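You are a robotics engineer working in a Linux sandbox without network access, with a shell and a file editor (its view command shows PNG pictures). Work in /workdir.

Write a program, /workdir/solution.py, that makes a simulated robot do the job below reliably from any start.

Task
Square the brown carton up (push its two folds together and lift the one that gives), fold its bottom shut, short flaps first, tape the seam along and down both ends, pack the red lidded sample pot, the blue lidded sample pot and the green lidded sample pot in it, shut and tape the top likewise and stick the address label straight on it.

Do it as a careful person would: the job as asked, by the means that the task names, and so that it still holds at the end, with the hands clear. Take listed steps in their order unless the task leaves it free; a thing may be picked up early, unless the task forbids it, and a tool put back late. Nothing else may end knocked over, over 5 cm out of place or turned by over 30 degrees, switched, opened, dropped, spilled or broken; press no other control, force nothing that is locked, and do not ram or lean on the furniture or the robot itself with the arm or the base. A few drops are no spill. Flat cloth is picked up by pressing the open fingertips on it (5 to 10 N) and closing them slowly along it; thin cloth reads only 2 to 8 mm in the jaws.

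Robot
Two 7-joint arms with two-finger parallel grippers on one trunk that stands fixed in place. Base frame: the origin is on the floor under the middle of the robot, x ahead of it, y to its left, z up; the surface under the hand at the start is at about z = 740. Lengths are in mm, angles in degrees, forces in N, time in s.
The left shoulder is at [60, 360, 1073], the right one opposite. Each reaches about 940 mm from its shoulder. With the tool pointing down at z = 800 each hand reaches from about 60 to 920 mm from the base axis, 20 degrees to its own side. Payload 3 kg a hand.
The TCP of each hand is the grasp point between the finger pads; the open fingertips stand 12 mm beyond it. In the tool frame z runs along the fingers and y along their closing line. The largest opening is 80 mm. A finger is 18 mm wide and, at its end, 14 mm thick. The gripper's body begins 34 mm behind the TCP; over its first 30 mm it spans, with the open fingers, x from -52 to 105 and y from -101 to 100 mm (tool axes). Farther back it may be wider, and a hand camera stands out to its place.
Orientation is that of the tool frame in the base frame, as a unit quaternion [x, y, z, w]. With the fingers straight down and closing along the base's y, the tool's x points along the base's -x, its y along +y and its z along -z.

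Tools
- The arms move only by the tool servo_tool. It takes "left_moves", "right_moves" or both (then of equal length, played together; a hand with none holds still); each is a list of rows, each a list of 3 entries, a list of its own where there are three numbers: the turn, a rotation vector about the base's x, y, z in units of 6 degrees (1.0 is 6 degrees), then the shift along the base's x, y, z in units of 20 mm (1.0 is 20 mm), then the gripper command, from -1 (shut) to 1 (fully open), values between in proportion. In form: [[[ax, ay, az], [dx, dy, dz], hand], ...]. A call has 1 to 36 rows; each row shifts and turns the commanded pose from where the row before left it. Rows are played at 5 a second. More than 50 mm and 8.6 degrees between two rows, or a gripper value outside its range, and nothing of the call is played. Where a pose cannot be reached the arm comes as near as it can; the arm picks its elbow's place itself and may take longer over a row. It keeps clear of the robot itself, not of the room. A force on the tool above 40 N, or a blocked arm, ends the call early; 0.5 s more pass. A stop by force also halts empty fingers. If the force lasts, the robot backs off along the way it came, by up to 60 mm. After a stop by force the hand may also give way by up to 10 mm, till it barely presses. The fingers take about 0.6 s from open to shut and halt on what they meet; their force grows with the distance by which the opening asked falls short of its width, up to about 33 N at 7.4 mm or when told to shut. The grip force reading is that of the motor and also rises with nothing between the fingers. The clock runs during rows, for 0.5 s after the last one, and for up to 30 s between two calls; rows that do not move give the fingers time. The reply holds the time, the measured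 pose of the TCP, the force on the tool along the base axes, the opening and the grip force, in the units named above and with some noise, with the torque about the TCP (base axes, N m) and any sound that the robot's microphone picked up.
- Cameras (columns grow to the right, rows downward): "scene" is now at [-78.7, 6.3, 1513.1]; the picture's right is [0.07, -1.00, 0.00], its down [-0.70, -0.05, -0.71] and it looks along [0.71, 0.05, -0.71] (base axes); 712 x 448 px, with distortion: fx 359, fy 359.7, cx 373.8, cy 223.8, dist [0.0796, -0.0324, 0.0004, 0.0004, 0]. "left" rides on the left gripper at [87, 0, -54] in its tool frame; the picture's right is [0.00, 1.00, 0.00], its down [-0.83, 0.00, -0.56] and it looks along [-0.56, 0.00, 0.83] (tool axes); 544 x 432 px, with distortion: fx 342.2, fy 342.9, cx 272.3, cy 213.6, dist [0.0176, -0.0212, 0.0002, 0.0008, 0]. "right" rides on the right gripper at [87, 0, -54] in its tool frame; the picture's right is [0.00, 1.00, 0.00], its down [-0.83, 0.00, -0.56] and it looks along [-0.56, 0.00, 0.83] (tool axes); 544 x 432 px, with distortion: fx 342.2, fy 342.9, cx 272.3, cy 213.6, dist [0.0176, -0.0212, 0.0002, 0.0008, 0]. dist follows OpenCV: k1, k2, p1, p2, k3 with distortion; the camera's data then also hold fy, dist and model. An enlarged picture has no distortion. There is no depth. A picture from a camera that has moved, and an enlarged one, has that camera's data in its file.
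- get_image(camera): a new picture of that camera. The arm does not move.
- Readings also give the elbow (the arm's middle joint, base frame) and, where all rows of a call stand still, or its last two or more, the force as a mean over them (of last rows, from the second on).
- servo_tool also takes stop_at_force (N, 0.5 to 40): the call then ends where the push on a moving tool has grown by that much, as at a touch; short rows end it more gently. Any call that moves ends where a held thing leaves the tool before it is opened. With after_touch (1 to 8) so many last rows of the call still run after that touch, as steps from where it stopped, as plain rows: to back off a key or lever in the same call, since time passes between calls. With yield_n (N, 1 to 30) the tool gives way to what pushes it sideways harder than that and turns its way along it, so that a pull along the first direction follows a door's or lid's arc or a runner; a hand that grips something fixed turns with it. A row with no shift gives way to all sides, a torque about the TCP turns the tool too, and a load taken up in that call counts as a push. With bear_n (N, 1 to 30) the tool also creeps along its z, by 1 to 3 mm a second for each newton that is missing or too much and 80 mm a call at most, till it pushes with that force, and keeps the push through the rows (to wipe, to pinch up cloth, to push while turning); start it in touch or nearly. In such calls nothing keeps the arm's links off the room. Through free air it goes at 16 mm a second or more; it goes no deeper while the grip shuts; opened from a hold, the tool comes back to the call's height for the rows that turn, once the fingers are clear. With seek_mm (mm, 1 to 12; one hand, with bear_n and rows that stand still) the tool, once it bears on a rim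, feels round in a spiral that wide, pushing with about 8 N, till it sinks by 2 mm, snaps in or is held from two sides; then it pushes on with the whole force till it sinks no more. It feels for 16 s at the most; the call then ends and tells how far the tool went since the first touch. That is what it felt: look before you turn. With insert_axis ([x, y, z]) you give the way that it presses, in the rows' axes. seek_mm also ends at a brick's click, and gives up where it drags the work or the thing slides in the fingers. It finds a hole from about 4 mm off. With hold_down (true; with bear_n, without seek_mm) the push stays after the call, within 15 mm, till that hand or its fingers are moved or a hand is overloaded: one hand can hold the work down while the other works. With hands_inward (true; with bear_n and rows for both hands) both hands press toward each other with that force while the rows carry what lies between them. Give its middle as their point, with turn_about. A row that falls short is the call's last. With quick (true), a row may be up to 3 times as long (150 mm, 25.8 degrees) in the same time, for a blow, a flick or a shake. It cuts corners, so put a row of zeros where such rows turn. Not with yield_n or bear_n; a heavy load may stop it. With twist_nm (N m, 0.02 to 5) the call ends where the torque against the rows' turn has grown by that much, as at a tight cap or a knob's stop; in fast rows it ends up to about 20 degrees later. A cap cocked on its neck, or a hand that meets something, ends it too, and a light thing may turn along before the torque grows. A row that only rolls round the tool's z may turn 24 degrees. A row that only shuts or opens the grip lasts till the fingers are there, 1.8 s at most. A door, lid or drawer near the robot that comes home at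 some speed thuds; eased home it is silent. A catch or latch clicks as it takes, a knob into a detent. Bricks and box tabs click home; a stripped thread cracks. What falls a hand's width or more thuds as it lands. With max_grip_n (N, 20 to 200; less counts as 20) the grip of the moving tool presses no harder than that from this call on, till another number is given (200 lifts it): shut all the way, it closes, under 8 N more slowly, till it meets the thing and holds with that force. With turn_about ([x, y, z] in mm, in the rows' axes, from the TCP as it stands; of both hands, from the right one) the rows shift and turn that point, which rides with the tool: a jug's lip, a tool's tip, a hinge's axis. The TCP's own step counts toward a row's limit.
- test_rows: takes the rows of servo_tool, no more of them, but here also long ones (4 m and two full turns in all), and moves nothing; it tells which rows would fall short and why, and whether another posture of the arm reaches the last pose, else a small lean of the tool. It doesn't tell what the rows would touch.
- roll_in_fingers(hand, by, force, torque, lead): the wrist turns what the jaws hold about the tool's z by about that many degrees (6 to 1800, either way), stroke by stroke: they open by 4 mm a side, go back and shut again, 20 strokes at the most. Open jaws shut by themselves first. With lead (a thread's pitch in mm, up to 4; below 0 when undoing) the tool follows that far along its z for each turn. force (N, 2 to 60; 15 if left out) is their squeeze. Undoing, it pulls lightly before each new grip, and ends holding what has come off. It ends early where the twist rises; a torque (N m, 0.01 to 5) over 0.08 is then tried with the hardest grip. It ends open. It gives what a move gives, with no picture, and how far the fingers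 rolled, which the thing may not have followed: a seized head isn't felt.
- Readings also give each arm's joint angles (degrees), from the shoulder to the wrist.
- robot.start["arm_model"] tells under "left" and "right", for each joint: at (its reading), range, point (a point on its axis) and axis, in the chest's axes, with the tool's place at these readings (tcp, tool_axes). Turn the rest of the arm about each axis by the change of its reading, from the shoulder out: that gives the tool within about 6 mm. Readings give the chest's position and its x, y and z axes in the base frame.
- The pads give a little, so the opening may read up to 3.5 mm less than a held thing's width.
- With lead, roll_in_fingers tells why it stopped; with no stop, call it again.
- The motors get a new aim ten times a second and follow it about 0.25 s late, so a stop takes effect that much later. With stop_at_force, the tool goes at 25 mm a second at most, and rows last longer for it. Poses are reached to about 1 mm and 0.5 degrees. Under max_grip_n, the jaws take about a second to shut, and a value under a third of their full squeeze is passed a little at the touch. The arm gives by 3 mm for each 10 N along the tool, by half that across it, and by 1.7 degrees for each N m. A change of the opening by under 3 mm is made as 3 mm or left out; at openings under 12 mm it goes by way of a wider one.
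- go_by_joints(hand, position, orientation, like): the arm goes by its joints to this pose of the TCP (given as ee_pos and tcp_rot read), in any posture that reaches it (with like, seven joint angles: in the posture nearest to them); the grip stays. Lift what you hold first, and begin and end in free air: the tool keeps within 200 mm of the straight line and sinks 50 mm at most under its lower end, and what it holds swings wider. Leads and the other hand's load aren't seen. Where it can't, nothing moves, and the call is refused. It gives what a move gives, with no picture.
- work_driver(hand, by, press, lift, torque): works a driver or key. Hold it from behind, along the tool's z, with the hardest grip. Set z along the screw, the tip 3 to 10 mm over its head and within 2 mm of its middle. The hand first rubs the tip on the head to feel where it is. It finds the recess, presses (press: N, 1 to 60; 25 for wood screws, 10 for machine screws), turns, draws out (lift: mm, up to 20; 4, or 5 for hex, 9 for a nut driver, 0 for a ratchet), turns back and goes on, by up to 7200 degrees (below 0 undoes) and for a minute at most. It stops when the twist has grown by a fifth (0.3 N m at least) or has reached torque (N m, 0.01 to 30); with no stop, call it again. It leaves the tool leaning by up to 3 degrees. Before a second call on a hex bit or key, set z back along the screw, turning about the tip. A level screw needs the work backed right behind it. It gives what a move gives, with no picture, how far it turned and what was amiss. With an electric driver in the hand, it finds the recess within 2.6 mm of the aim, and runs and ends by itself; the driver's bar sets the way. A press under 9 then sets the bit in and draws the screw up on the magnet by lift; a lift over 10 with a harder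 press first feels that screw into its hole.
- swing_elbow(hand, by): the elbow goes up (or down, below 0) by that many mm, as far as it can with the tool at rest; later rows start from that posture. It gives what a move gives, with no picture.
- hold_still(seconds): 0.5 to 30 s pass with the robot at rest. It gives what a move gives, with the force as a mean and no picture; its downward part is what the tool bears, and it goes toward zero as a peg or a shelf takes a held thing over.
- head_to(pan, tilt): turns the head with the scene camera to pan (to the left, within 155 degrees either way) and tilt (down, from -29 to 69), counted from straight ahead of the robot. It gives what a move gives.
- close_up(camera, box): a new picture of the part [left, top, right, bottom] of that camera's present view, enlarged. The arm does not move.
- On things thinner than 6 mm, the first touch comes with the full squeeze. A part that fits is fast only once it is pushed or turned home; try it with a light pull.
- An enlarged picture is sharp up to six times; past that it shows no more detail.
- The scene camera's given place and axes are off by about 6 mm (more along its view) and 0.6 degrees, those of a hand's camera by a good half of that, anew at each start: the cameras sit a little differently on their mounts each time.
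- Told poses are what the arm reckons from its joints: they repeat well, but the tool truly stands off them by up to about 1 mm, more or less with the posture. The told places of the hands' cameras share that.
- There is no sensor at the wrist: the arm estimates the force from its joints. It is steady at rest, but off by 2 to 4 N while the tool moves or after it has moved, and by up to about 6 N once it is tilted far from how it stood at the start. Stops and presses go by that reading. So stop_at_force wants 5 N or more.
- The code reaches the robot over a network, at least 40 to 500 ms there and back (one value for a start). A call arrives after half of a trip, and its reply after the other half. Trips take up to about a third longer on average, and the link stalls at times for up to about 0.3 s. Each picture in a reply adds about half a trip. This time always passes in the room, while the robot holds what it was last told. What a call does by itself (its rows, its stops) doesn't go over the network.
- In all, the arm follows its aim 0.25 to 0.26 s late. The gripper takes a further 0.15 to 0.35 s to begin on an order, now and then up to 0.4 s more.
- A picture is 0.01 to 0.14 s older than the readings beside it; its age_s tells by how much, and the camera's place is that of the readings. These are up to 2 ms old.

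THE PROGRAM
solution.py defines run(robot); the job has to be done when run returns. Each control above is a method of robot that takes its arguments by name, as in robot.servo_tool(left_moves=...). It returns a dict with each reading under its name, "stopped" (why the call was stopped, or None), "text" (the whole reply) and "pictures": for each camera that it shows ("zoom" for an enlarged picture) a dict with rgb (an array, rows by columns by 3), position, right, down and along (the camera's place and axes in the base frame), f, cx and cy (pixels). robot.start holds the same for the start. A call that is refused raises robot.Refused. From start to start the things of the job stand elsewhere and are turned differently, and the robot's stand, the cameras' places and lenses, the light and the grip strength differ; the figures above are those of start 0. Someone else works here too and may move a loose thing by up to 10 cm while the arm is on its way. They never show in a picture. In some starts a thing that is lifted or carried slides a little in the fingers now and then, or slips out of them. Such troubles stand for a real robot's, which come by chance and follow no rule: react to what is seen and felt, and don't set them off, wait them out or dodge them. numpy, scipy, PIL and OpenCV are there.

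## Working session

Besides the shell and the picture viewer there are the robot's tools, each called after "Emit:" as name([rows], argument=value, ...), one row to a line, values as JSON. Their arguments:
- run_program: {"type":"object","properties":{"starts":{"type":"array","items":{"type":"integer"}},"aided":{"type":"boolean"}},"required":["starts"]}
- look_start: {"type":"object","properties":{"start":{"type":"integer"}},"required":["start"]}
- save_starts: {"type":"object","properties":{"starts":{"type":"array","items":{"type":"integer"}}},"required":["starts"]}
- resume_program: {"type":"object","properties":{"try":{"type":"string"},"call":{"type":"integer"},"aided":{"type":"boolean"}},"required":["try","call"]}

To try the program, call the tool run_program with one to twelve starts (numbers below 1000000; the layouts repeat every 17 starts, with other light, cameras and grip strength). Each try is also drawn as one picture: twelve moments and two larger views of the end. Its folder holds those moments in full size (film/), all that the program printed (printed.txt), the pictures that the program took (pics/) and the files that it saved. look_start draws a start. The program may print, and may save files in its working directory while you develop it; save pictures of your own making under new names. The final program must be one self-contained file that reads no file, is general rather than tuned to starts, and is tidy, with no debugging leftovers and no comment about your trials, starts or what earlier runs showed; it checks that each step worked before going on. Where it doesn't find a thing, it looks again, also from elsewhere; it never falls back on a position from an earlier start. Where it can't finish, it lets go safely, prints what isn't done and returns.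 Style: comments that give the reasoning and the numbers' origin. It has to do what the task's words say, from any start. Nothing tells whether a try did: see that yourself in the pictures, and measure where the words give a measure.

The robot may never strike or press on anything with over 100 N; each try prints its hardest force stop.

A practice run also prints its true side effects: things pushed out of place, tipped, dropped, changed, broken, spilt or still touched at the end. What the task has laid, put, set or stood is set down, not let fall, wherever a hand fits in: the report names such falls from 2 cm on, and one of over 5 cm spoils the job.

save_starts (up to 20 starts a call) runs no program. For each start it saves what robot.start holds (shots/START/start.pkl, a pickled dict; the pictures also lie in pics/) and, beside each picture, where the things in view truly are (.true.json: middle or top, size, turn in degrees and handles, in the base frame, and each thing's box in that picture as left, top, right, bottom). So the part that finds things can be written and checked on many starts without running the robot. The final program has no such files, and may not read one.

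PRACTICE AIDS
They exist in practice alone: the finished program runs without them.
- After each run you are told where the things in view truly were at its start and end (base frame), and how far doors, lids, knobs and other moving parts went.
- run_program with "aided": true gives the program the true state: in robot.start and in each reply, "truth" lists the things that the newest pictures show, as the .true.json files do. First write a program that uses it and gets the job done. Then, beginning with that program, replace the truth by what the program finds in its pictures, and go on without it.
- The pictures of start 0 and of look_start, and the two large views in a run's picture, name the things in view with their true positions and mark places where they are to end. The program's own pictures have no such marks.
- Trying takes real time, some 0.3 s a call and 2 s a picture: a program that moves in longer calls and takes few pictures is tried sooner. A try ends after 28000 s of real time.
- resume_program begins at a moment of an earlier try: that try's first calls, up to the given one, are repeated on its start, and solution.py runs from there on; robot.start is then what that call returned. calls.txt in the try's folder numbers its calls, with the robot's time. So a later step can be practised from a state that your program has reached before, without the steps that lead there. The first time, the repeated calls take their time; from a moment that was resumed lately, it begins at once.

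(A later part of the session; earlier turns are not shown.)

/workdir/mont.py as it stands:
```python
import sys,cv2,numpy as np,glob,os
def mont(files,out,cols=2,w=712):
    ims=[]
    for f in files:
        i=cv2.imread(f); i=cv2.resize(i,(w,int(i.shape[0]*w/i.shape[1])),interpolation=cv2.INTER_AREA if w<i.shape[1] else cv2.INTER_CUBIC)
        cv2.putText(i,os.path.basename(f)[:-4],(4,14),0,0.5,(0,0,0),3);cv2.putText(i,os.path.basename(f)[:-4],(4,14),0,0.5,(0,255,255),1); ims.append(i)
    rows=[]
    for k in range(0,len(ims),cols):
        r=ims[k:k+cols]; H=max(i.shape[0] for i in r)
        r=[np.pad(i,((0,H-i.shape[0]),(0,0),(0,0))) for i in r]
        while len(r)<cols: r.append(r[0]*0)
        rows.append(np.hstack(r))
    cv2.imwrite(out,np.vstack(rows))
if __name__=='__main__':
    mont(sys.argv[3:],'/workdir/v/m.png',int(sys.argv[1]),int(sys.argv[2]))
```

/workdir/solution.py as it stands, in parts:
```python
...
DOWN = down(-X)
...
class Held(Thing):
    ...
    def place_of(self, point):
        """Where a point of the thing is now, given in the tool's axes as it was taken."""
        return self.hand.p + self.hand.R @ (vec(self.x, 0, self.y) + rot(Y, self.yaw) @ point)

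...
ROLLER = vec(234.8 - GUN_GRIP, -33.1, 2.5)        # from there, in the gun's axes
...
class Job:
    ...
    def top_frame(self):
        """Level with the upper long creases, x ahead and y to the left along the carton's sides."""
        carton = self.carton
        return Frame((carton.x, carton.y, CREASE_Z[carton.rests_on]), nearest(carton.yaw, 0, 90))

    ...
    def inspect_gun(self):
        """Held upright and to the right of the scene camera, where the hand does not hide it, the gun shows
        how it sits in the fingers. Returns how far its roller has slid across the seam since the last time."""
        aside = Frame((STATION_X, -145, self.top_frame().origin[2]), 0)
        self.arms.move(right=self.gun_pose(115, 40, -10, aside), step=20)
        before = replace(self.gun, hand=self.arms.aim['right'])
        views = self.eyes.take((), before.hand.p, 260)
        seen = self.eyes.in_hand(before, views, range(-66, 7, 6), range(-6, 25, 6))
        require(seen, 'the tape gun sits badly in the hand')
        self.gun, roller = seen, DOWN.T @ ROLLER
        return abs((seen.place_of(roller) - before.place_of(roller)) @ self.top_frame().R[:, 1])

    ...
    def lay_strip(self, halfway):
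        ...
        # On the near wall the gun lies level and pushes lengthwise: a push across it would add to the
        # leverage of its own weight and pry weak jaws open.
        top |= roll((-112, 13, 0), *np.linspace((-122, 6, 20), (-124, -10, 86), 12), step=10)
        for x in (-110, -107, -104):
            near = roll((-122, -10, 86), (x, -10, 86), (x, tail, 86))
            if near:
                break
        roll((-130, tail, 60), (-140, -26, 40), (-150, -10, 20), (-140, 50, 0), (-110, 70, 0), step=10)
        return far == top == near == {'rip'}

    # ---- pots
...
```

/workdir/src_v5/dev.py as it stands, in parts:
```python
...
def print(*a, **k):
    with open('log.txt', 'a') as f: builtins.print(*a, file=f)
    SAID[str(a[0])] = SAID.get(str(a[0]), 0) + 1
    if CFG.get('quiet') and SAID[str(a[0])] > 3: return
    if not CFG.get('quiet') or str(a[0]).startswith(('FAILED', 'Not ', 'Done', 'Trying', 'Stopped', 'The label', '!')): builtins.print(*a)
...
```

```bash
cd /workdir && sed -n 1,140p solution.py; cat mk; sed -n 1,200p src/dev.py
```

```text
"""Squares a flat carton, tapes its bottom, packs three pots, tapes its top and labels it.

Lengths are in mm, angles in degrees, forces in N.
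"""
from collections import namedtuple
from contextlib import suppress
from dataclasses import dataclass, replace
from itertools import product

import cv2
import numpy as np
from scipy.spatial.transform import Rotation

X, Y, Z = np.eye(3)
SIDE = {'left': 1, 'right': -1}      # sign of y on each hand's own side

TABLE = 740.0
BOARD_TOP = TABLE + 8

# The carton, as measured: inside length and width, card thickness, flap height, and the distance
# of the flaps' creases from the middle of the walls (the short flaps fold in under the long ones).
LENGTH, WIDTH, CARD, FLAP = 200.0, 140.0, 3.5, 70.0
LONG_CREASE, SHORT_CREASE = 55.5, 51.75
HALF_L, HALF_W = (LENGTH + CARD) / 2, (WIDTH + CARD) / 2      # from the axis to the creases
CREASE_Z = {'flaps': TABLE + 71 + 2 * LONG_CREASE, 'bottom': TABLE + CARD / 2 + 2 * LONG_CREASE}
FLAT_LEFT, FLAT_RIGHT = -101.0, 241.0     # the flat carton's folds, from the middle of its lower wall

POT_RADIUS, POT_HEIGHT = 24.0, 43.0
HANDLE_HEIGHT = 29.0                      # of the middle of the tape gun's handle where it lies
FEEDER_TOP = BOARD_TOP + 75
LABEL_LENGTH, LABEL_WIDTH, TAPE_WIDTH = 100.0, 76.0, 48.0

# The gripper: the fingertips stand TIP beyond the TCP and are 2 * FINGER wide and THICK thick.
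TIP, FINGER, THICK = 12.5, 9.0, 14.0
CAMERA_AT = np.array([87.0, 0, -54])
STIFFNESS = 2.1         # N a millimetre, of a hand and the carton that it presses on


class Failed(Exception):
    """A step did not go as planned."""


class OutOfReach(Failed):
    """A joint came to its end on the way."""


def require(condition, trouble):
    if not condition:
        raise Failed(trouble)


# ---------------------------------------------------------------------------------------- geometry

def vec(*values):
    return np.array(values, float)


def unit(v):
    return np.asarray(v, float) / np.linalg.norm(v)


def cosd(angle):
    return np.cos(np.radians(angle))


def sind(angle):
    return np.sin(np.radians(angle))


def rot(axis, angle):
    return Rotation.from_rotvec(np.radians(angle) * axis).as_matrix()


def turn_of(R):
    """Rotation vector in degrees."""
    return np.degrees(Rotation.from_matrix(R).as_rotvec())


def nearest(angle, wanted, period):
    """The angle, changed by whole periods to lie as near as it can to the wanted one."""
    return wanted + (angle - wanted + period / 2) % period - period / 2


def steps(first, last, step):
    return np.linspace(first, last, max(2, int(np.ceil(abs(last - first) / step)) + 1))


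def down(camera):
    """Fingers straight down, with the hand camera (the tool's x) on the given level side."""
    return np.column_stack([camera, np.cross(-Z, camera), -Z])


def leaning(side, angle, camera):
    """As down(), with the wrist leaning to the left (side 1) or right (side -1)."""
    return rot(X, -side * angle) @ down(camera)


DOWN = down(-X)

# A waypoint of the TCP; what is left out stays as it was.
Pose = namedtuple('Pose', 'p R gap', defaults=(None, None, None))


class Frame:
    """Axes that stand on the table, turned by yaw about the vertical."""

    def __init__(self, origin, yaw):
        self.origin, self.R = np.asarray(origin, float), rot(Z, yaw)

    def point(self, x, y, z):
        return self.origin + self.R @ vec(x, y, z)

    def local(self, point):
        return self.R.T @ (point - self.origin)

    def tips(self, at, R, gap, x=0.0, y=0.0):
        """The pose that brings the point (x, y) of the fingertips' plane to a place in this frame."""
        R = self.R @ R
        return Pose(self.point(*at) - R @ vec(x, y, TIP), R, gap)


def shifted(pose, by):
    return pose._replace(p=pose.p + by)


# -------------------------------------------------------------------------------------------- arms

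class Arms:
    """Moves the hands through waypoints and keeps track of what they were last told."""

    def __init__(self, robot):
        self.robot = robot
        self.read = robot.start
        self.sounds = []
        self.aim = {hand: Pose(self.place(hand), self.attitude(hand), 80.0) for hand in SIDE}

    def place(self, hand):
        return np.array(self.read[hand + '_ee_pos'], float)

    def attitude(self, hand):
#!/bin/bash
# mk [truth] [stop=N] [from RUN STAGE] | final
cd /workdir
python3 - "$@" <<'P'
import sys,json,glob,pickle
a=sys.argv[1:]; cfg={}
src=''.join(open('src/'+f).read() for f in ('a_base.py','b_eyes.py','c_job.py'))
SNAPS={"grip), self.return_gun":'gun lifted',"before = replace(self.gun, hand=self.arms.aim['right'])":'gun aside','top |= roll((87, 8, -15), (30, 8, -10))':'gun mid','Pose(R=frame.R @ tilted @ R)])':'pot held'}
if 'final' not in a:
    for k,v in SNAPS.items(): assert src.count(k)==1,k; src=src.replace(k,k+'; self.snap(%r)'%v)
    src+=open('src/dev.py').read()
for i,x in enumerate(a):
    if x in('truth','joints','quiet'): cfg[x]=1
    if '=' in x: k,v=x.split('='); cfg[k]=float(v)
    if x=='from':
        r=(a[i+1]+':*').split(':'); d=glob.glob('runs/%03d_start%s'%(int(r[0]),r[1]))[0]; cfg['state']='/workdir/%s/state%02d.pkl'%(d,int(a[i+2]))
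        print('resume',d[5:],'call',pickle.load(open(cfg['state'],'rb'))['n'])
json.dump(cfg,open('cfg.json','w')); open('solution.py','w').write(src); compile(src,'s','exec')
P

# ======================= development harness =======================
import pickle, os, json, traceback, copy, dataclasses
np.set_printoptions(precision=1, suppress=True, linewidth=200)
CFG = json.load(open('/workdir/cfg.json'))
import builtins, warnings
warnings.simplefilter('ignore'); SAID = {}
def print(*a, **k):
    with open('log.txt', 'a') as f: builtins.print(*a, file=f)
    SAID[str(a[0])] = SAID.get(str(a[0]), 0) + 1
    if CFG.get('quiet') and SAID[str(a[0])] > 3: return
    if not CFG.get('quiet') or str(a[0]).startswith(('FAILED', 'Not ', 'Done', 'Trying', 'Stopped', 'The label', '!')): builtins.print(*a)
ORDER = []
class Proxy:
    def __init__(s, robot, n):
        s.r, s.n, s.start, s.T, s.shots, s.Refused = robot, n, robot.start, {}, [], robot.Refused; s.last = robot.start
    def __getattr__(s, name):
        if name.startswith('__'): raise AttributeError(name)
        f = getattr(s.r, name)
        def call(**k):
            n = int(CFG.get('trace', 0)); keys = [a for a in k if a.endswith('_moves')]
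            if not n or name != 'servo_tool': return call1(**k)
            line = [x.lineno for x in traceback.extract_stack() if x.name not in ('move', 'both', 'call', 'nudge', 'roll', '_', '<lambda>')][-1]
            if not CFG.get('l0', 0) <= line <= CFG.get('l1', 1e9): return call1(**k)
            said = []
            for i in range(0, len(k[keys[0]]), n):
                r = call1(**{a: (v[i:i + n] if a in keys else v) for a, v in k.items()})
                ang = ''
                if CFG.get('pics'):
                    s.T = {}; s.close_up(camera='scene', box=[280, 130, 520, 280])
                    ang = ' '.join('%s=%.0f' % (''.join(w[0] for w in a.split()), x['now']) for a, x in sorted(s.T.items()) if 'now' in x and (abs(x['now']) > 2.5) and a != 'back wall') + ' ' + str([s.T.get('brown carton', {}).get(a) for a in ('centre', 'yaw', 'tilt')])
                print('    @%d.%d' % (line, i + n), *['%s%s F%s' % (h[0], np.round(r[h + '_ee_pos']).astype(int), np.round(r[h + '_force']).astype(int)) for h in SIDE], r['right_finger_gap'], ang, r['right_wrist_torque'][1], *[l[7:] for l in r['text'].split('\n') if l.startswith('heard:')])
                if JOB[0] and r is not None: said += [l for l in r['text'].split('\n') if l.startswith('heard:')]
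                if r['stopped'] or 'short by' in r['text']: break
            r = dict(r); r['text'] = '\n'.join([l for l in r['text'].split('\n') if not l.startswith('heard:')] + said)
            return r
        def call1(**k):
            r = f(**k); s.n += 1
            where = [(x.name, x.lineno) for x in traceback.extract_stack() if x.name not in ('move', 'both', 'call', 'call1', 'nudge', 'roll', '_', '<lambda>')][-1]
            if r.get('stopped') and not k.get('stop_at_force') == 6: print('! STOP', s.n, where, r['stopped'][:70], *[r[h + x] for h in SIDE for x in ('_ee_pos', '_force', '_wrist_torque', '_joint angles', '_elbow')])
            if 'short by' in r['text']: print('! SHORT', s.n, where, [l[-120:] for l in r['text'].split('\n') if 'short by' in l], r['left_joint angles'], r['right_joint angles'])
            if name == 'go_by_joints': print('   joints', k['hand'], s.last[k['hand'] + '_joint angles'], '->', r[k['hand'] + '_joint angles'], 'off', np.array(r[k['hand'] + '_ee_pos']) - k['position'], '%.1fs' % (r['time'] - s.last['time']), r['text'][:150].replace('\n', '|') if CFG.get('joints') else '')
            for l in r['text'].split('\n'):
                if l.startswith('heard:') and set(l[6:].replace(',', ' ').split()) - {'rip'}: print('!   heard' if 'thud' in l or 'crack' in l else '   heard', s.n, where, l[6:])
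            if 'left_force' in r:
                s.last = r
                for h in SIDE:
                    j = r[h + '_joint angles']
                    if CFG.get('jl') and h == 'left' and name in ('servo_tool', 'go_by_joints') and j != s.__dict__.get('jl') and ('left_moves' in k or 'like' in k): s.__dict__['jl'] = j; print('   J', where[1], np.round(j).astype(int).tolist())
                    if max(abs(j[0]), abs(j[2]), abs(j[4])) > 155 or abs(j[1]) > 93 or j[5] < -25 or not -200 < j[6] < 114: print('   near limit', where, h, j)
            if r.get('truth'):
                t = r['truth']; t = t['things'] if isinstance(t, dict) else t
                s.T.update({x['name'].replace('brown carton ', ''): x for x in t})
            for cam in r.get('pictures') or {}: s.shots.append(len(ORDER)); ORDER.append(cam); pickle.dump(ORDER, open('order.pkl', 'wb'))
            if 'left_force' in r:
                for h in SIDE: s.fmax[h] = max(s.fmax[h], np.linalg.norm(r[h + '_force']))
                if CFG.get('forces') and name == 'servo_tool' and CFG.get('l0', 0) <= where[1] <= CFG.get('l1', 1e9) and max(np.linalg.norm(r[h + '_force']) for h in SIDE) > CFG['forces']: print('    F', where, r['left_force'], r['right_force'], r['right_finger_gap'], np.round(r['right_ee_pos']), [l for l in r['text'].split('\n') if l.startswith('heard')], r['right_wrist_torque'], *([r['right_joint angles'], r['left_joint angles'], r['left_ee_pos'], r['left_wrist_torque']] if CFG.get('joints') else ()))
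                if CFG.get('shots') and name == 'servo_tool' and CFG.get('l0', 0) <= where[1] <= CFG.get('l1', 1e9):
                    c = JOB[0].eyes.scene.project(JOB[0].top_frame().point(CFG.get('sx', -110), 0, -10)); w = CFG['shots']
                    s.T = {}; s.close_up(camera='scene', box=[int(c[0] - w), int(c[1] - w * .75), int(c[0] + w), int(c[1] + w * .75)])
                    g = s.T.get('red tape gun')
                    if g: print('      gun', JOB[0].top_frame().local(vec(*g['centre'])), JOB[0].top_frame().local(vec(*g['handles'][0])), {k: v for k, v in g.items() if k not in ('centre', 'handles', 'name', 'box', 'size')})
            return r
        return call
def true_carton(T, guess):
    c = T['brown carton']
    if guess.rests_on == 'side':
        w = T.get('left wall') or T.get('right wall')
        yaw = c['yaw']
        if 'left wall' in T and 'right wall' in T:
            d = vec(*T['right wall']['centre']) - T['left wall']['centre']; yaw = np.degrees(np.arctan2(d[1], d[0]))
        return Carton(c['centre'][0], c['centre'][1], yaw, 'side', w['now'] if w else 180 - T['back wall']['now'])
    def pairs(a, b):
        out = [(vec(*T[a + ' %s flap' % e]['pivot']), vec(*T[b + ' %s flap' % e]['pivot'])) for e in ('top', 'bottom') if a + ' %s flap' % e in T and b + ' %s flap' % e in T]
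        wa = 'brown carton' if a == 'front' else a + ' wall'
        if wa in T and b + ' wall' in T: out.append((vec(*T[wa]['centre']), vec(*T[b + ' wall']['centre'])))
        return np.array(out).reshape(-1, 2, 3)
    L, W = pairs('left', 'right'), pairs('front', 'back')
    if guess.rests_on == 'end':
        m = (vec(*c['centre']) + T['back wall']['centre']) / 2 if 'back wall' in T else (vec(*T['left wall']['centre']) + T['right wall']['centre']) / 2
        ax = [T[k]['axis'] for k in T if k.startswith(('left ', 'right ')) and 'flap' in k][0]
        return Carton(m[0], m[1], nearest(np.degrees(np.arctan2(ax[1], ax[0])) - 90, 0, 180), 'end', **ALL_SHUT)
    m = np.concatenate([L, W]).mean((0, 1))
    ang = lambda d: np.degrees(np.arctan2(d[1], d[0]))
    yaw = nearest(ang((L[:, 1] - L[:, 0]).mean(0)), guess.yaw, 180) if len(L) else guess.yaw
    shear = nearest(ang((W[:, 1] - W[:, 0]).mean(0)) - yaw, 90, 180) if len(W) else guess.shear
    fl = [getattr(guess, n) for n in FLAPS]; R = rot(Z, yaw)
    for k, t in T.items():
        if 'flap' in k and t['pivot'][2] > 830:
            d = R.T @ (vec(*t['pivot']) - m)
            fl[(0 if d[0] > 0 else 1) if abs(d[0]) > abs(d[1]) else (2 if d[1] > 0 else 3)] = t['now']
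    return Carton(m[0], m[1], yaw, guess.rests_on, shear, *fl)
def true_of(t, T):
    try:
        if isinstance(t, Carton): return true_carton(T, t)
        if isinstance(t, Gun): g = T['red tape gun']; return Gun(*g['handles'][0][:2], g['yaw'])
        if isinstance(t, Pot): return replace(t, x=T[t.colour + ' lidded sample pot']['centre'][0], y=T[t.colour + ' lidded sample pot']['centre'][1])
        if isinstance(t, (Label, Feeder)): l = T['address label']; return replace(t, x=l['centre'][0], y=l['centre'][1], yaw=nearest(l['yaw'] + 90, t.yaw, 180))
    except Exception: return None
def show(t):
    if t is None: return 'None'
    names = ('x', 'y', 'yaw') + ((('shear',) + (FLAPS if t.rests_on in CREASE_Z else ())) if isinstance(t, Carton) else ())
    s = '%s %s' % (getattr(t, 'rests_on', getattr(t, 'name', 'held')), np.array([getattr(t, n) for n in names]))
    u = true_of(t, JOB[0].arms.robot.T)
    if u:
        e = np.array([getattr(t, n) - getattr(u, n) for n in names]); s += ' err %s' % e
        if abs(e[:4]).max() > 6 or abs(e).max() > 12: s += ' <<<'
    return ' '.join(s.split())
GUN = [0]; LOOKS = []; STAGE = ['']; JOB = [None]
def wrap(cls, name):
    def deco(f):
        old = getattr(cls, name); setattr(cls, name, lambda s, *a, **k: f(old, s, *a, **k))
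    return deco
def caller(): return [x.name for x in traceback.extract_stack() if x.name not in ('<lambda>', '_', 'caller', 'take')][-3:]
@wrap(Eyes, 'take')
def _(old, s, *a, **k):
    r = s.arms.robot; r.shots = []; who = caller()
    if not (who[-1] in ('look', 'survey') and LOOKS and LOOKS[-1]['n'] >= r.n - 1 and LOOKS[-1]['who'] == who): r.T = {}
    v = old(s, *a, **k)
    LOOKS.append(dict(kind=k.pop('kind', who[-1]), who=who, n=r.n, stage=STAGE[0], read={k: v for k, v in s.arms.read.items() if k not in ('pictures', 'truth', 'arm_model')}, shots=r.shots, T=copy.deepcopy(r.T), mounts=s.mounts.copy(), known=s.known.copy(), carton=JOB[0].carton and JOB[0].carton.__dict__, expected=JOB[0].expected and JOB[0].expected.__dict__))
    pickle.dump(LOOKS, open('looks.pkl', 'wb')); return v
@wrap(Eyes, 'refine')
def _(old, s, *a, **k):
    o = old(s, *a, **k); s.shares = o[1]; s.seen = o[0]; return o
@wrap(Eyes, 'find')
def _(old, s, guesses, views, reach=36, turn=12, fixed=()):
    o = old(s, guesses, views, reach, turn, fixed); t = s.seen[0]
    if not o or not isinstance(t, Carton): print('   find' if o else '! not found', caller()[-1], show(t), 'q %.2f best %.2f' % (s.shares[0], max(fitness(t.solids(), [v], 3, fixed)[0, 0] for v in views)))
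    return o
@wrap(Eyes, 'still_there')
def _(old, s, *a, **k):
    o = old(s, *a, **k); print('   still' if o else '! gone', show(s.seen[0]), 'q %.2f d %.1f' % (s.shares[0], s.seen[0].apart(a[0]))); return o
@wrap(Eyes, 'in_hand')
def _(old, s, *a, **k):
    o = old(s, *a, **k)
    if o and isinstance(o.thing, Gun): o = replace(o, x=o.x + CFG.get('gunx', 0))
    print('   in hand' if o else '! not in hand', show(o or s.seen[0]), 'q %.2f' % s.shares[0]); return o
@wrap(Job, 'inspect_gun')
def _(old, s):
    o = old(s); print('!   roller moved' if o > 7 else '    roller moved', '%.1f' % o); return o
@wrap(Job, 'look')
def _(old, s, *a, **k):
    o = old(s, *a, **k); t = show(o); print('!  look' if '<<<' in t else '   look', caller()[-1], t, 'q %.2f' % s.eyes.shares[0]); return o
def snap(job, kind):
    a = job.arms; job.eyes.take(['right']); LOOKS[-1]['kind'] = kind
    T = a.robot.T; R, p = a.attitude('right'), a.place('right')
    if kind.startswith('gun') and 'red tape gun' in T:
        g = T['red tape gun']; h, c = R.T @ (vec(*g['handles'][0]) - p), R.T @ (vec(*g['centre']) - p); d = h - c; yaw = -np.degrees(np.arctan2(d[2], d[0])); t = h - rot(Y, yaw) @ vec(GUN_GRIP, 0, -2); v = vec(t[0], t[2], yaw)
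        ch = abs(v - GUN[0]).max() if kind != 'gun lifted' else abs(v).max() - 1; GUN[0] = v
        print('!   slid' if ch > 2.2 or abs(h[1]) > 3 else '   ', kind, v, 'y %.0f' % h[1], a.gap('right'), 'FL', a.force('left'), T.get('brown carton', {}).get('centre'))
    if kind.startswith('pot'):
        for n, t in T.items():
            if 'pot' in n and t['centre'][2] > 880: v = R.T @ (vec(*t['centre']) - p); print('!   slid' if abs(v - (-6.5, 0, 22)).max() > 4 else '   ', kind, v, t.get('tilt'), a.gap('right'))
Job.snap = snap
@wrap(Arms, 'move')
def _(old, s, *a, **k):
    o = old(s, *a, **k)
    lines = [x.lineno for x in traceback.extract_stack()]
    for key in [k for k in CFG if k.startswith('fail')]:
        if CFG[key] in lines: CFG[key] = -1; raise Failed('injected ' + key)
    return o
def pack_(x):
    if dataclasses.is_dataclass(x): return ('thing', type(x).__name__, x.__dict__)
    return {k: pack_(v) for k, v in x.items()} if isinstance(x, dict) else x
def unpack_(x):
    if isinstance(x, tuple) and x and isinstance(x[0], str) and x[0] == 'thing': return globals()[x[1]](**x[2])
    return {k: unpack_(v) for k, v in x.items()} if isinstance(x, dict) else x
if CFG.get('exp'): exec(open('/workdir/exp.py').read())
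def run(robot):
    st = pickle.load(open(CFG['state'], 'rb')) if CFG.get('state') else None
    p = Proxy(robot, st['n'] if st else 0); p.fmax = {h: 0 for h in SIDE}
    if st and 'left_ee_pos' not in p.start: p.start = st['read']
    job = JOB[0] = Job(p)
    if st:
        job.arms.aim = {h: Pose(*v) for h, v in st['aim'].items()}
        job.__dict__.update(unpack_(st['job'])); job.eyes.mounts[:], job.eyes.known = st['eyes']
    for i, (name, step) in enumerate(job.plan()):
        if st and i < st['i']: continue
        if i >= CFG.get('stop', 99): return
        if i:
            d = pack_({k: v for k, v in job.__dict__.items() if k not in ('arms', 'eyes', 'release', 'gun')})
            pickle.dump(dict(i=i, n=p.n, job=d, aim={h: tuple(v) for h, v in job.arms.aim.items()}, read={k: v for k, v in job.arms.read.items() if k not in ('pictures', 'truth')},
                             eyes=(job.eyes.mounts, job.eyes.known)), open('state%02d.pkl' % i, 'wb'))
        STAGE[0] = name; p.fmax = {h: 0 for h in SIDE}
        print('%d %s [call %d t%.0f]' % (i, name, p.n, job.arms.read.get('time', 0)))
        try: job.attempt(step, int(CFG.get('tries', 3)))
        except Exception as e:
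            print('FAILED', i, traceback.format_exc(limit=-3)[-900:] if not isinstance(e, Failed) else (e, [f.lineno for f in traceback.extract_tb(e.__traceback__)][1:]))
            p.get_image(camera='scene'); p.close_up(camera='scene', box=[280, 110, 520, 290]); return
        print('   fmax %.0f %.0f' % tuple(p.fmax.values()), job.arms.sounds or ''); job.arms.sounds.clear()
    print('Done.')
```

```bash
cd /workdir && python3 -c "
from mont import mont
d='runs/137_start98/pics/'
mont([d+f+'.png' for f in ['287_zoom','290_zoom','304_zoom','312_zoom','322_zoom','333_zoom','397_zoom','406_zoom','416_zoom','464_zoom','501_zoom','512_zoom']],'v/m.png',3,540)"
```

```text
(no output)
```

View /workdir/v/m.png

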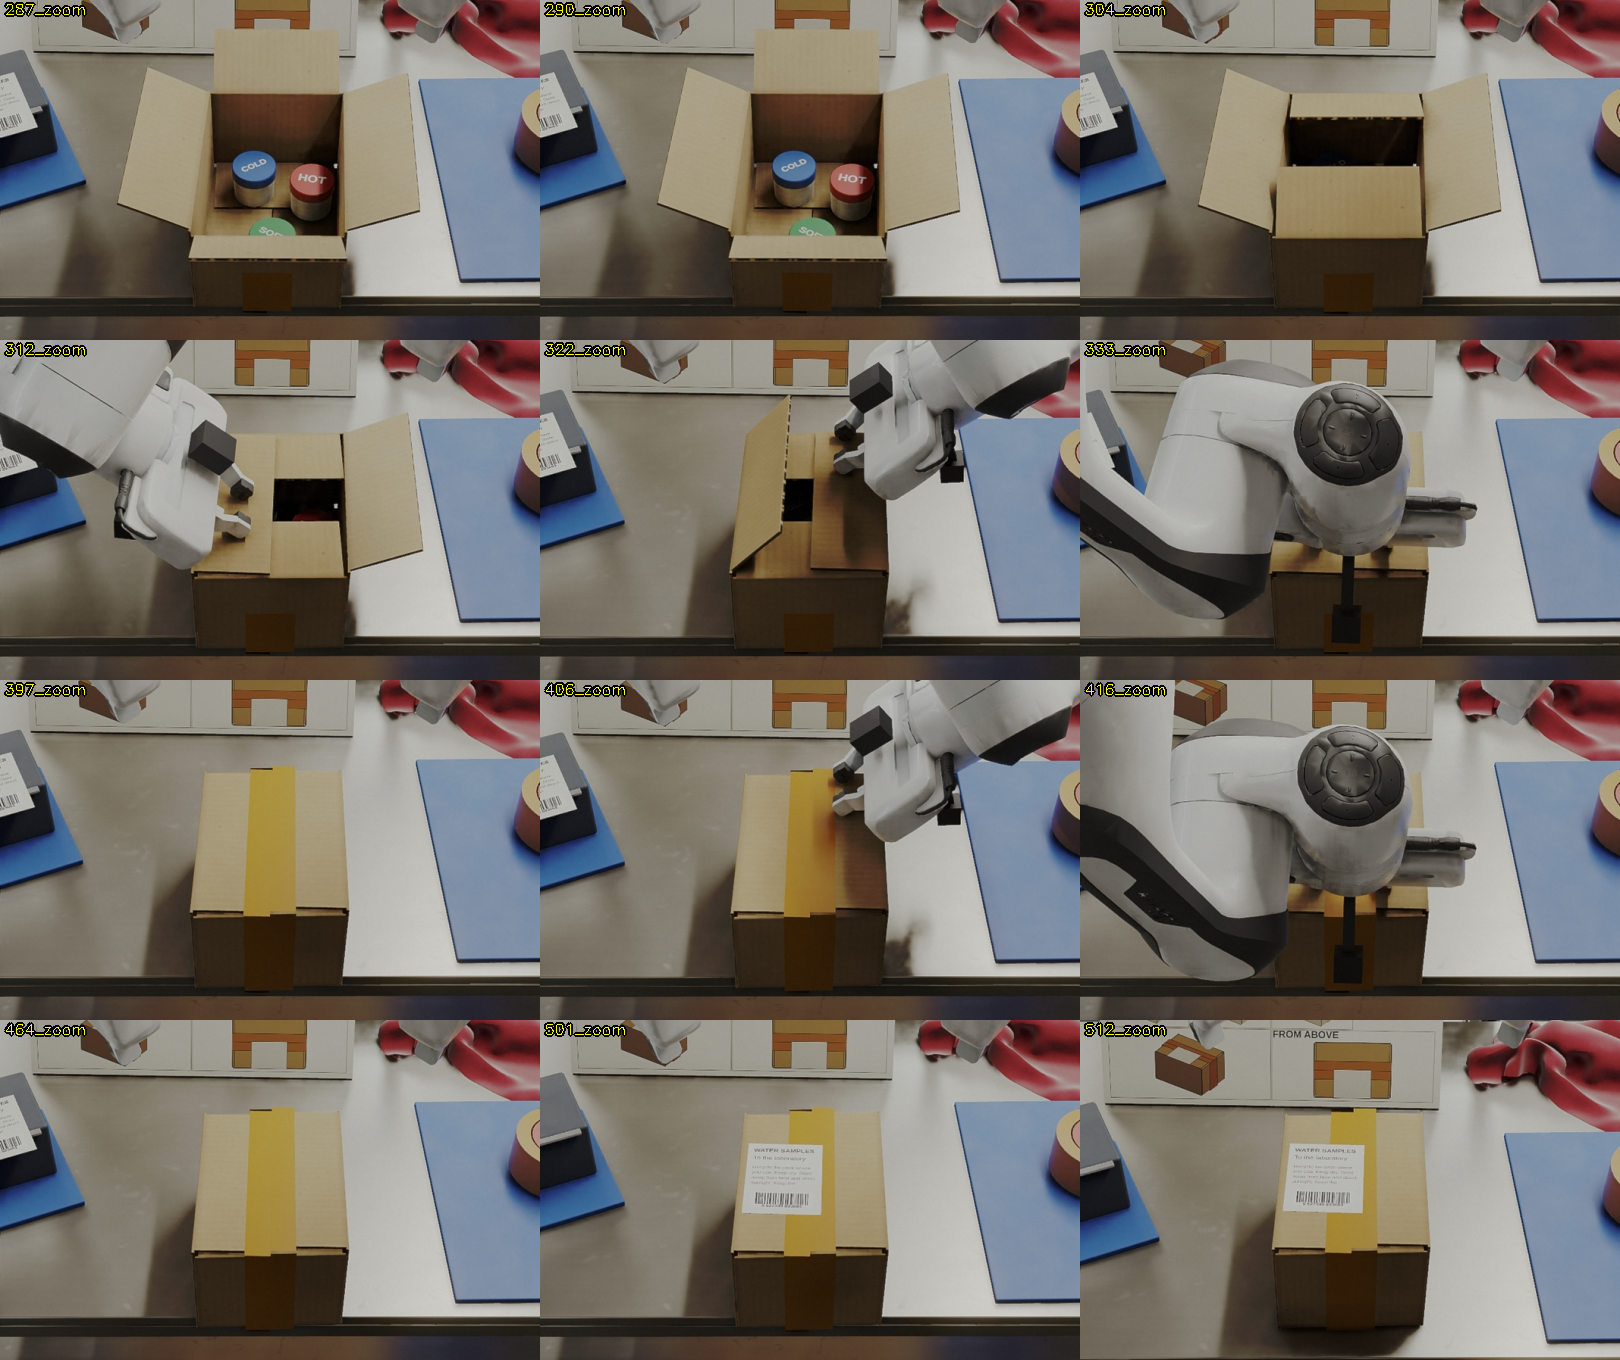

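View /workdir/runs/137_start98/film.png

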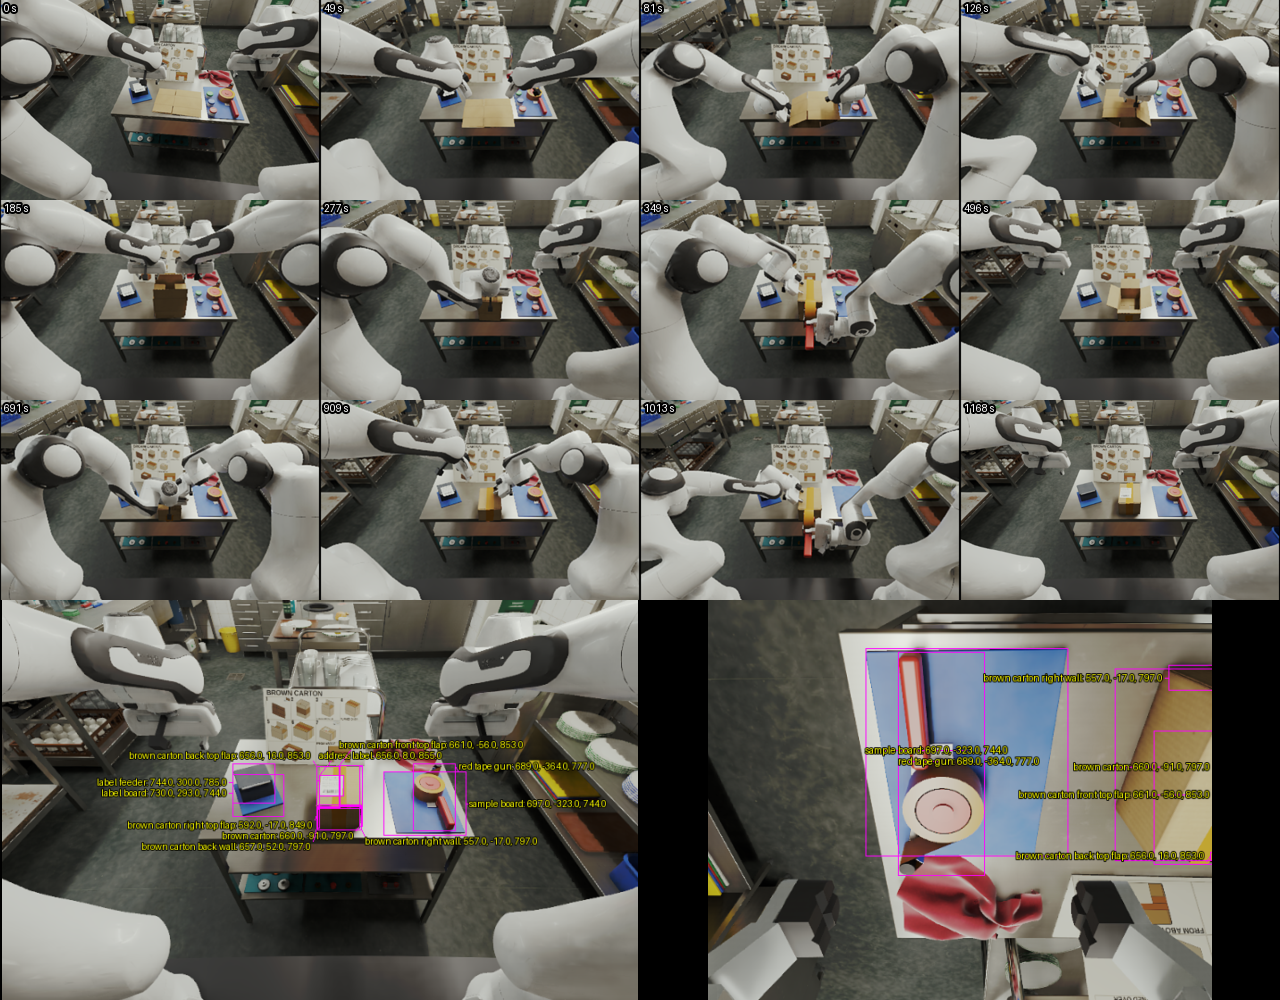

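```bash
cd /workdir && grep -n "STATION_X" solution.py | head; python3 - <<'P'
s=open('solution_v5.py').read()
a="        return far == top == near == {'rip'}\n"
assert s.count(a)==1
s=s.replace(a,"        print('heard', far, top, near, x)\n"+a)
b="        self.gun, roller = seen, DOWN.T @ ROLLER\n"
assert s.count(b)==1
s=s.replace(b,b+"        print('roller slid', round(float((seen.place_of(roller) - before.place_of(roller)) @ self.top_frame().R[:, 1]),1), round(seen.x,1), round(seen.y,1), round(seen.yaw,1))\n")
open('solution.py','w').write(s)
P
```

```text
805:SQUARING_X, STATION_X, FINAL_X = 575.0, 605.0, 660.0
1035:        self.station = Thing(STATION_X, y, -np.clip((y + 30) / 10, 0, 12))
1491:        aside = Frame((STATION_X, -145, self.top_frame().origin[2]), 0)
```

Emit:
run_program(starts=[98])

```text
start 98: the program ran to its end; ended at 910 s after 377 calls; force stops 0; side effects: none; picture: runs/138_start98/film.png
truly, at the start (base frame, mm): brown carton middle [675.0, 62.0, 742.0], turned -95.0 degrees; red lidded sample pot middle [572.0, -240.0, 770.0], turned -89.0 degrees; brown carton inside top [625.0, 66.0, 813.0], turned -95.0 degrees; blue lidded sample pot middle [652.0, -238.0, 770.0], turned -89.0 degrees; green lidded sample pot middle [732.0, -237.0, 770.0], turned -89.0 degrees; address label middle [715.0, 286.0, 823.0], turned -66.0 degrees; brown carton left bottom flap middle [590.0, 99.0, 748.0], turned to 0.0 degrees (shut 90.0, open 0.0); brown carton front bottom flap middle [584.0, 69.0, 742.0], turned to 0.0 degrees (shut 90.0, open 0.0); brown carton left wall middle [677.0, 92.0, 748.0], turned to 2.0 degrees (shut 90.0, open 0.0); label feeder middle [745.0, 300.0, 785.0], turned -66.0 degrees;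 label board middle [730.0, 293.0, 744.0], turned -66.0 degrees; brown carton left top flap middle [764.0, 85.0, 748.0], turned to 0.0 degrees (shut 90.0, open 0.0); brown carton back bottom flap middle [572.0, -70.0, 751.0], turned to 0.0 degrees (shut 90.0, open 0.0); brown carton front top flap middle [766.0, 55.0, 742.0], turned to 0.0 degrees (shut 90.0, open 0.0); red tape gun middle [692.0, -362.0, 777.0], turned 1.0 degrees; brown carton back wall middle [663.0, -77.0, 751.0], turned to 178.0 degrees (shut 90.0, open 0.0)
truly, at the end (base frame, mm): brown carton middle [659.0, -94.0, 797.0], turned 179.0 degrees; address label middle [655.0, 5.0, 855.0], turned -92.0 degrees; red tape gun middle [686.0, -368.0, 777.0], turned 0.0 degrees; label feeder middle [744.0, 300.0, 785.0], turned -66.0 degrees; sample board middle [698.0, -323.0, 744.0], turned -89.0 degrees; brown carton front top flap middle [660.0, -58.0, 853.0], turned to 90.2 degrees (shut 90.0, open 0.0); label board middle [730.0, 293.0, 744.0], turned -66.0 degrees; brown carton right top flap middle [592.0, -19.0, 849.0], turned to 89.9 degrees (shut 90.0, open 0.0); brown carton left top flap middle [724.0, -25.0, 849.0], turned to 89.9 degrees (shut 90.0, open 0.0); brown carton right wall middle [556.0, -20.0, 797.0], turned to 87.2 degrees (shut 90.0, open 0.0); brown carton back top flap middle [655.0, 14.0, 853.0], turned to 90.2 degrees (shut 90.0, open 0.0); brown carton back wall middle [656.0, 50.0, 797.0], turned to 92.8 degrees (shut 90.0, open 0.0)
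truly, parts that move: brown carton left bottom flap turns from 90 (shut) to 0 (open) degrees: 0 at the start, 0 to 172 on the way, 89.7 at the end; brown carton front bottom flap turns from 90 (shut) to 0 (open) degrees: 0 at the start, 0 to 90.4 on the way, 90 at the end; brown carton left wall turns from 90 (shut) to 0 (open) degrees: 2 at the start, 2 to 135 on the way, 87.2 at the end; brown carton left top flap turns from 90 (shut) to 0 (open) degrees: 0 at the start, -106 to 137.3 on the way, 89.9 at the end; brown carton back bottom flap turns from 90 (shut) to 0 (open) degrees: 0 at the start, 0 to 90.4 on the way, 90 at the end; brown carton front top flap turns from 90 (shut) to 0 (open) degrees: 0 at the start, -123.5 to 90.3 on the way, 90.2 at the end; brown carton back wall turns from 90 (shut) to 0 (open) degrees: 178 at the start, 45 to 178 on the way, 92.8 at the end; brown carton right bottom flap turns from 90 (shut) to 0 (open) degrees: -0 at the start, -0 to 172 on the way, 89.7 at the end
roller slid 2.2 -2.3 -2.5 1.6
heard {'rip'} {'rip'} {'rip'} -110
roller slid 0.1 -7.5 -1.7 1.4
The tape lies within 0 mm of the seam.
roller slid -2.3 -0.1 -6.0 1.2
heard {'rip'} {'rip'} {'rip'} -110
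roller slid 1.7 -4.3 -4.7 1.4
The tape lies within 1 mm of the seam.
The label lies 0 degrees off the line of the carton.
Done.
```

```bash
cd /workdir && ./mk final && cmp solution.py solution_v5.py && echo restored && ls runs | sed 's/.*start//' | sort -n | uniq | tail -8 | tr '\n' ' '
```

```text
restored
97 98 99 100 101 102 103 106 
```

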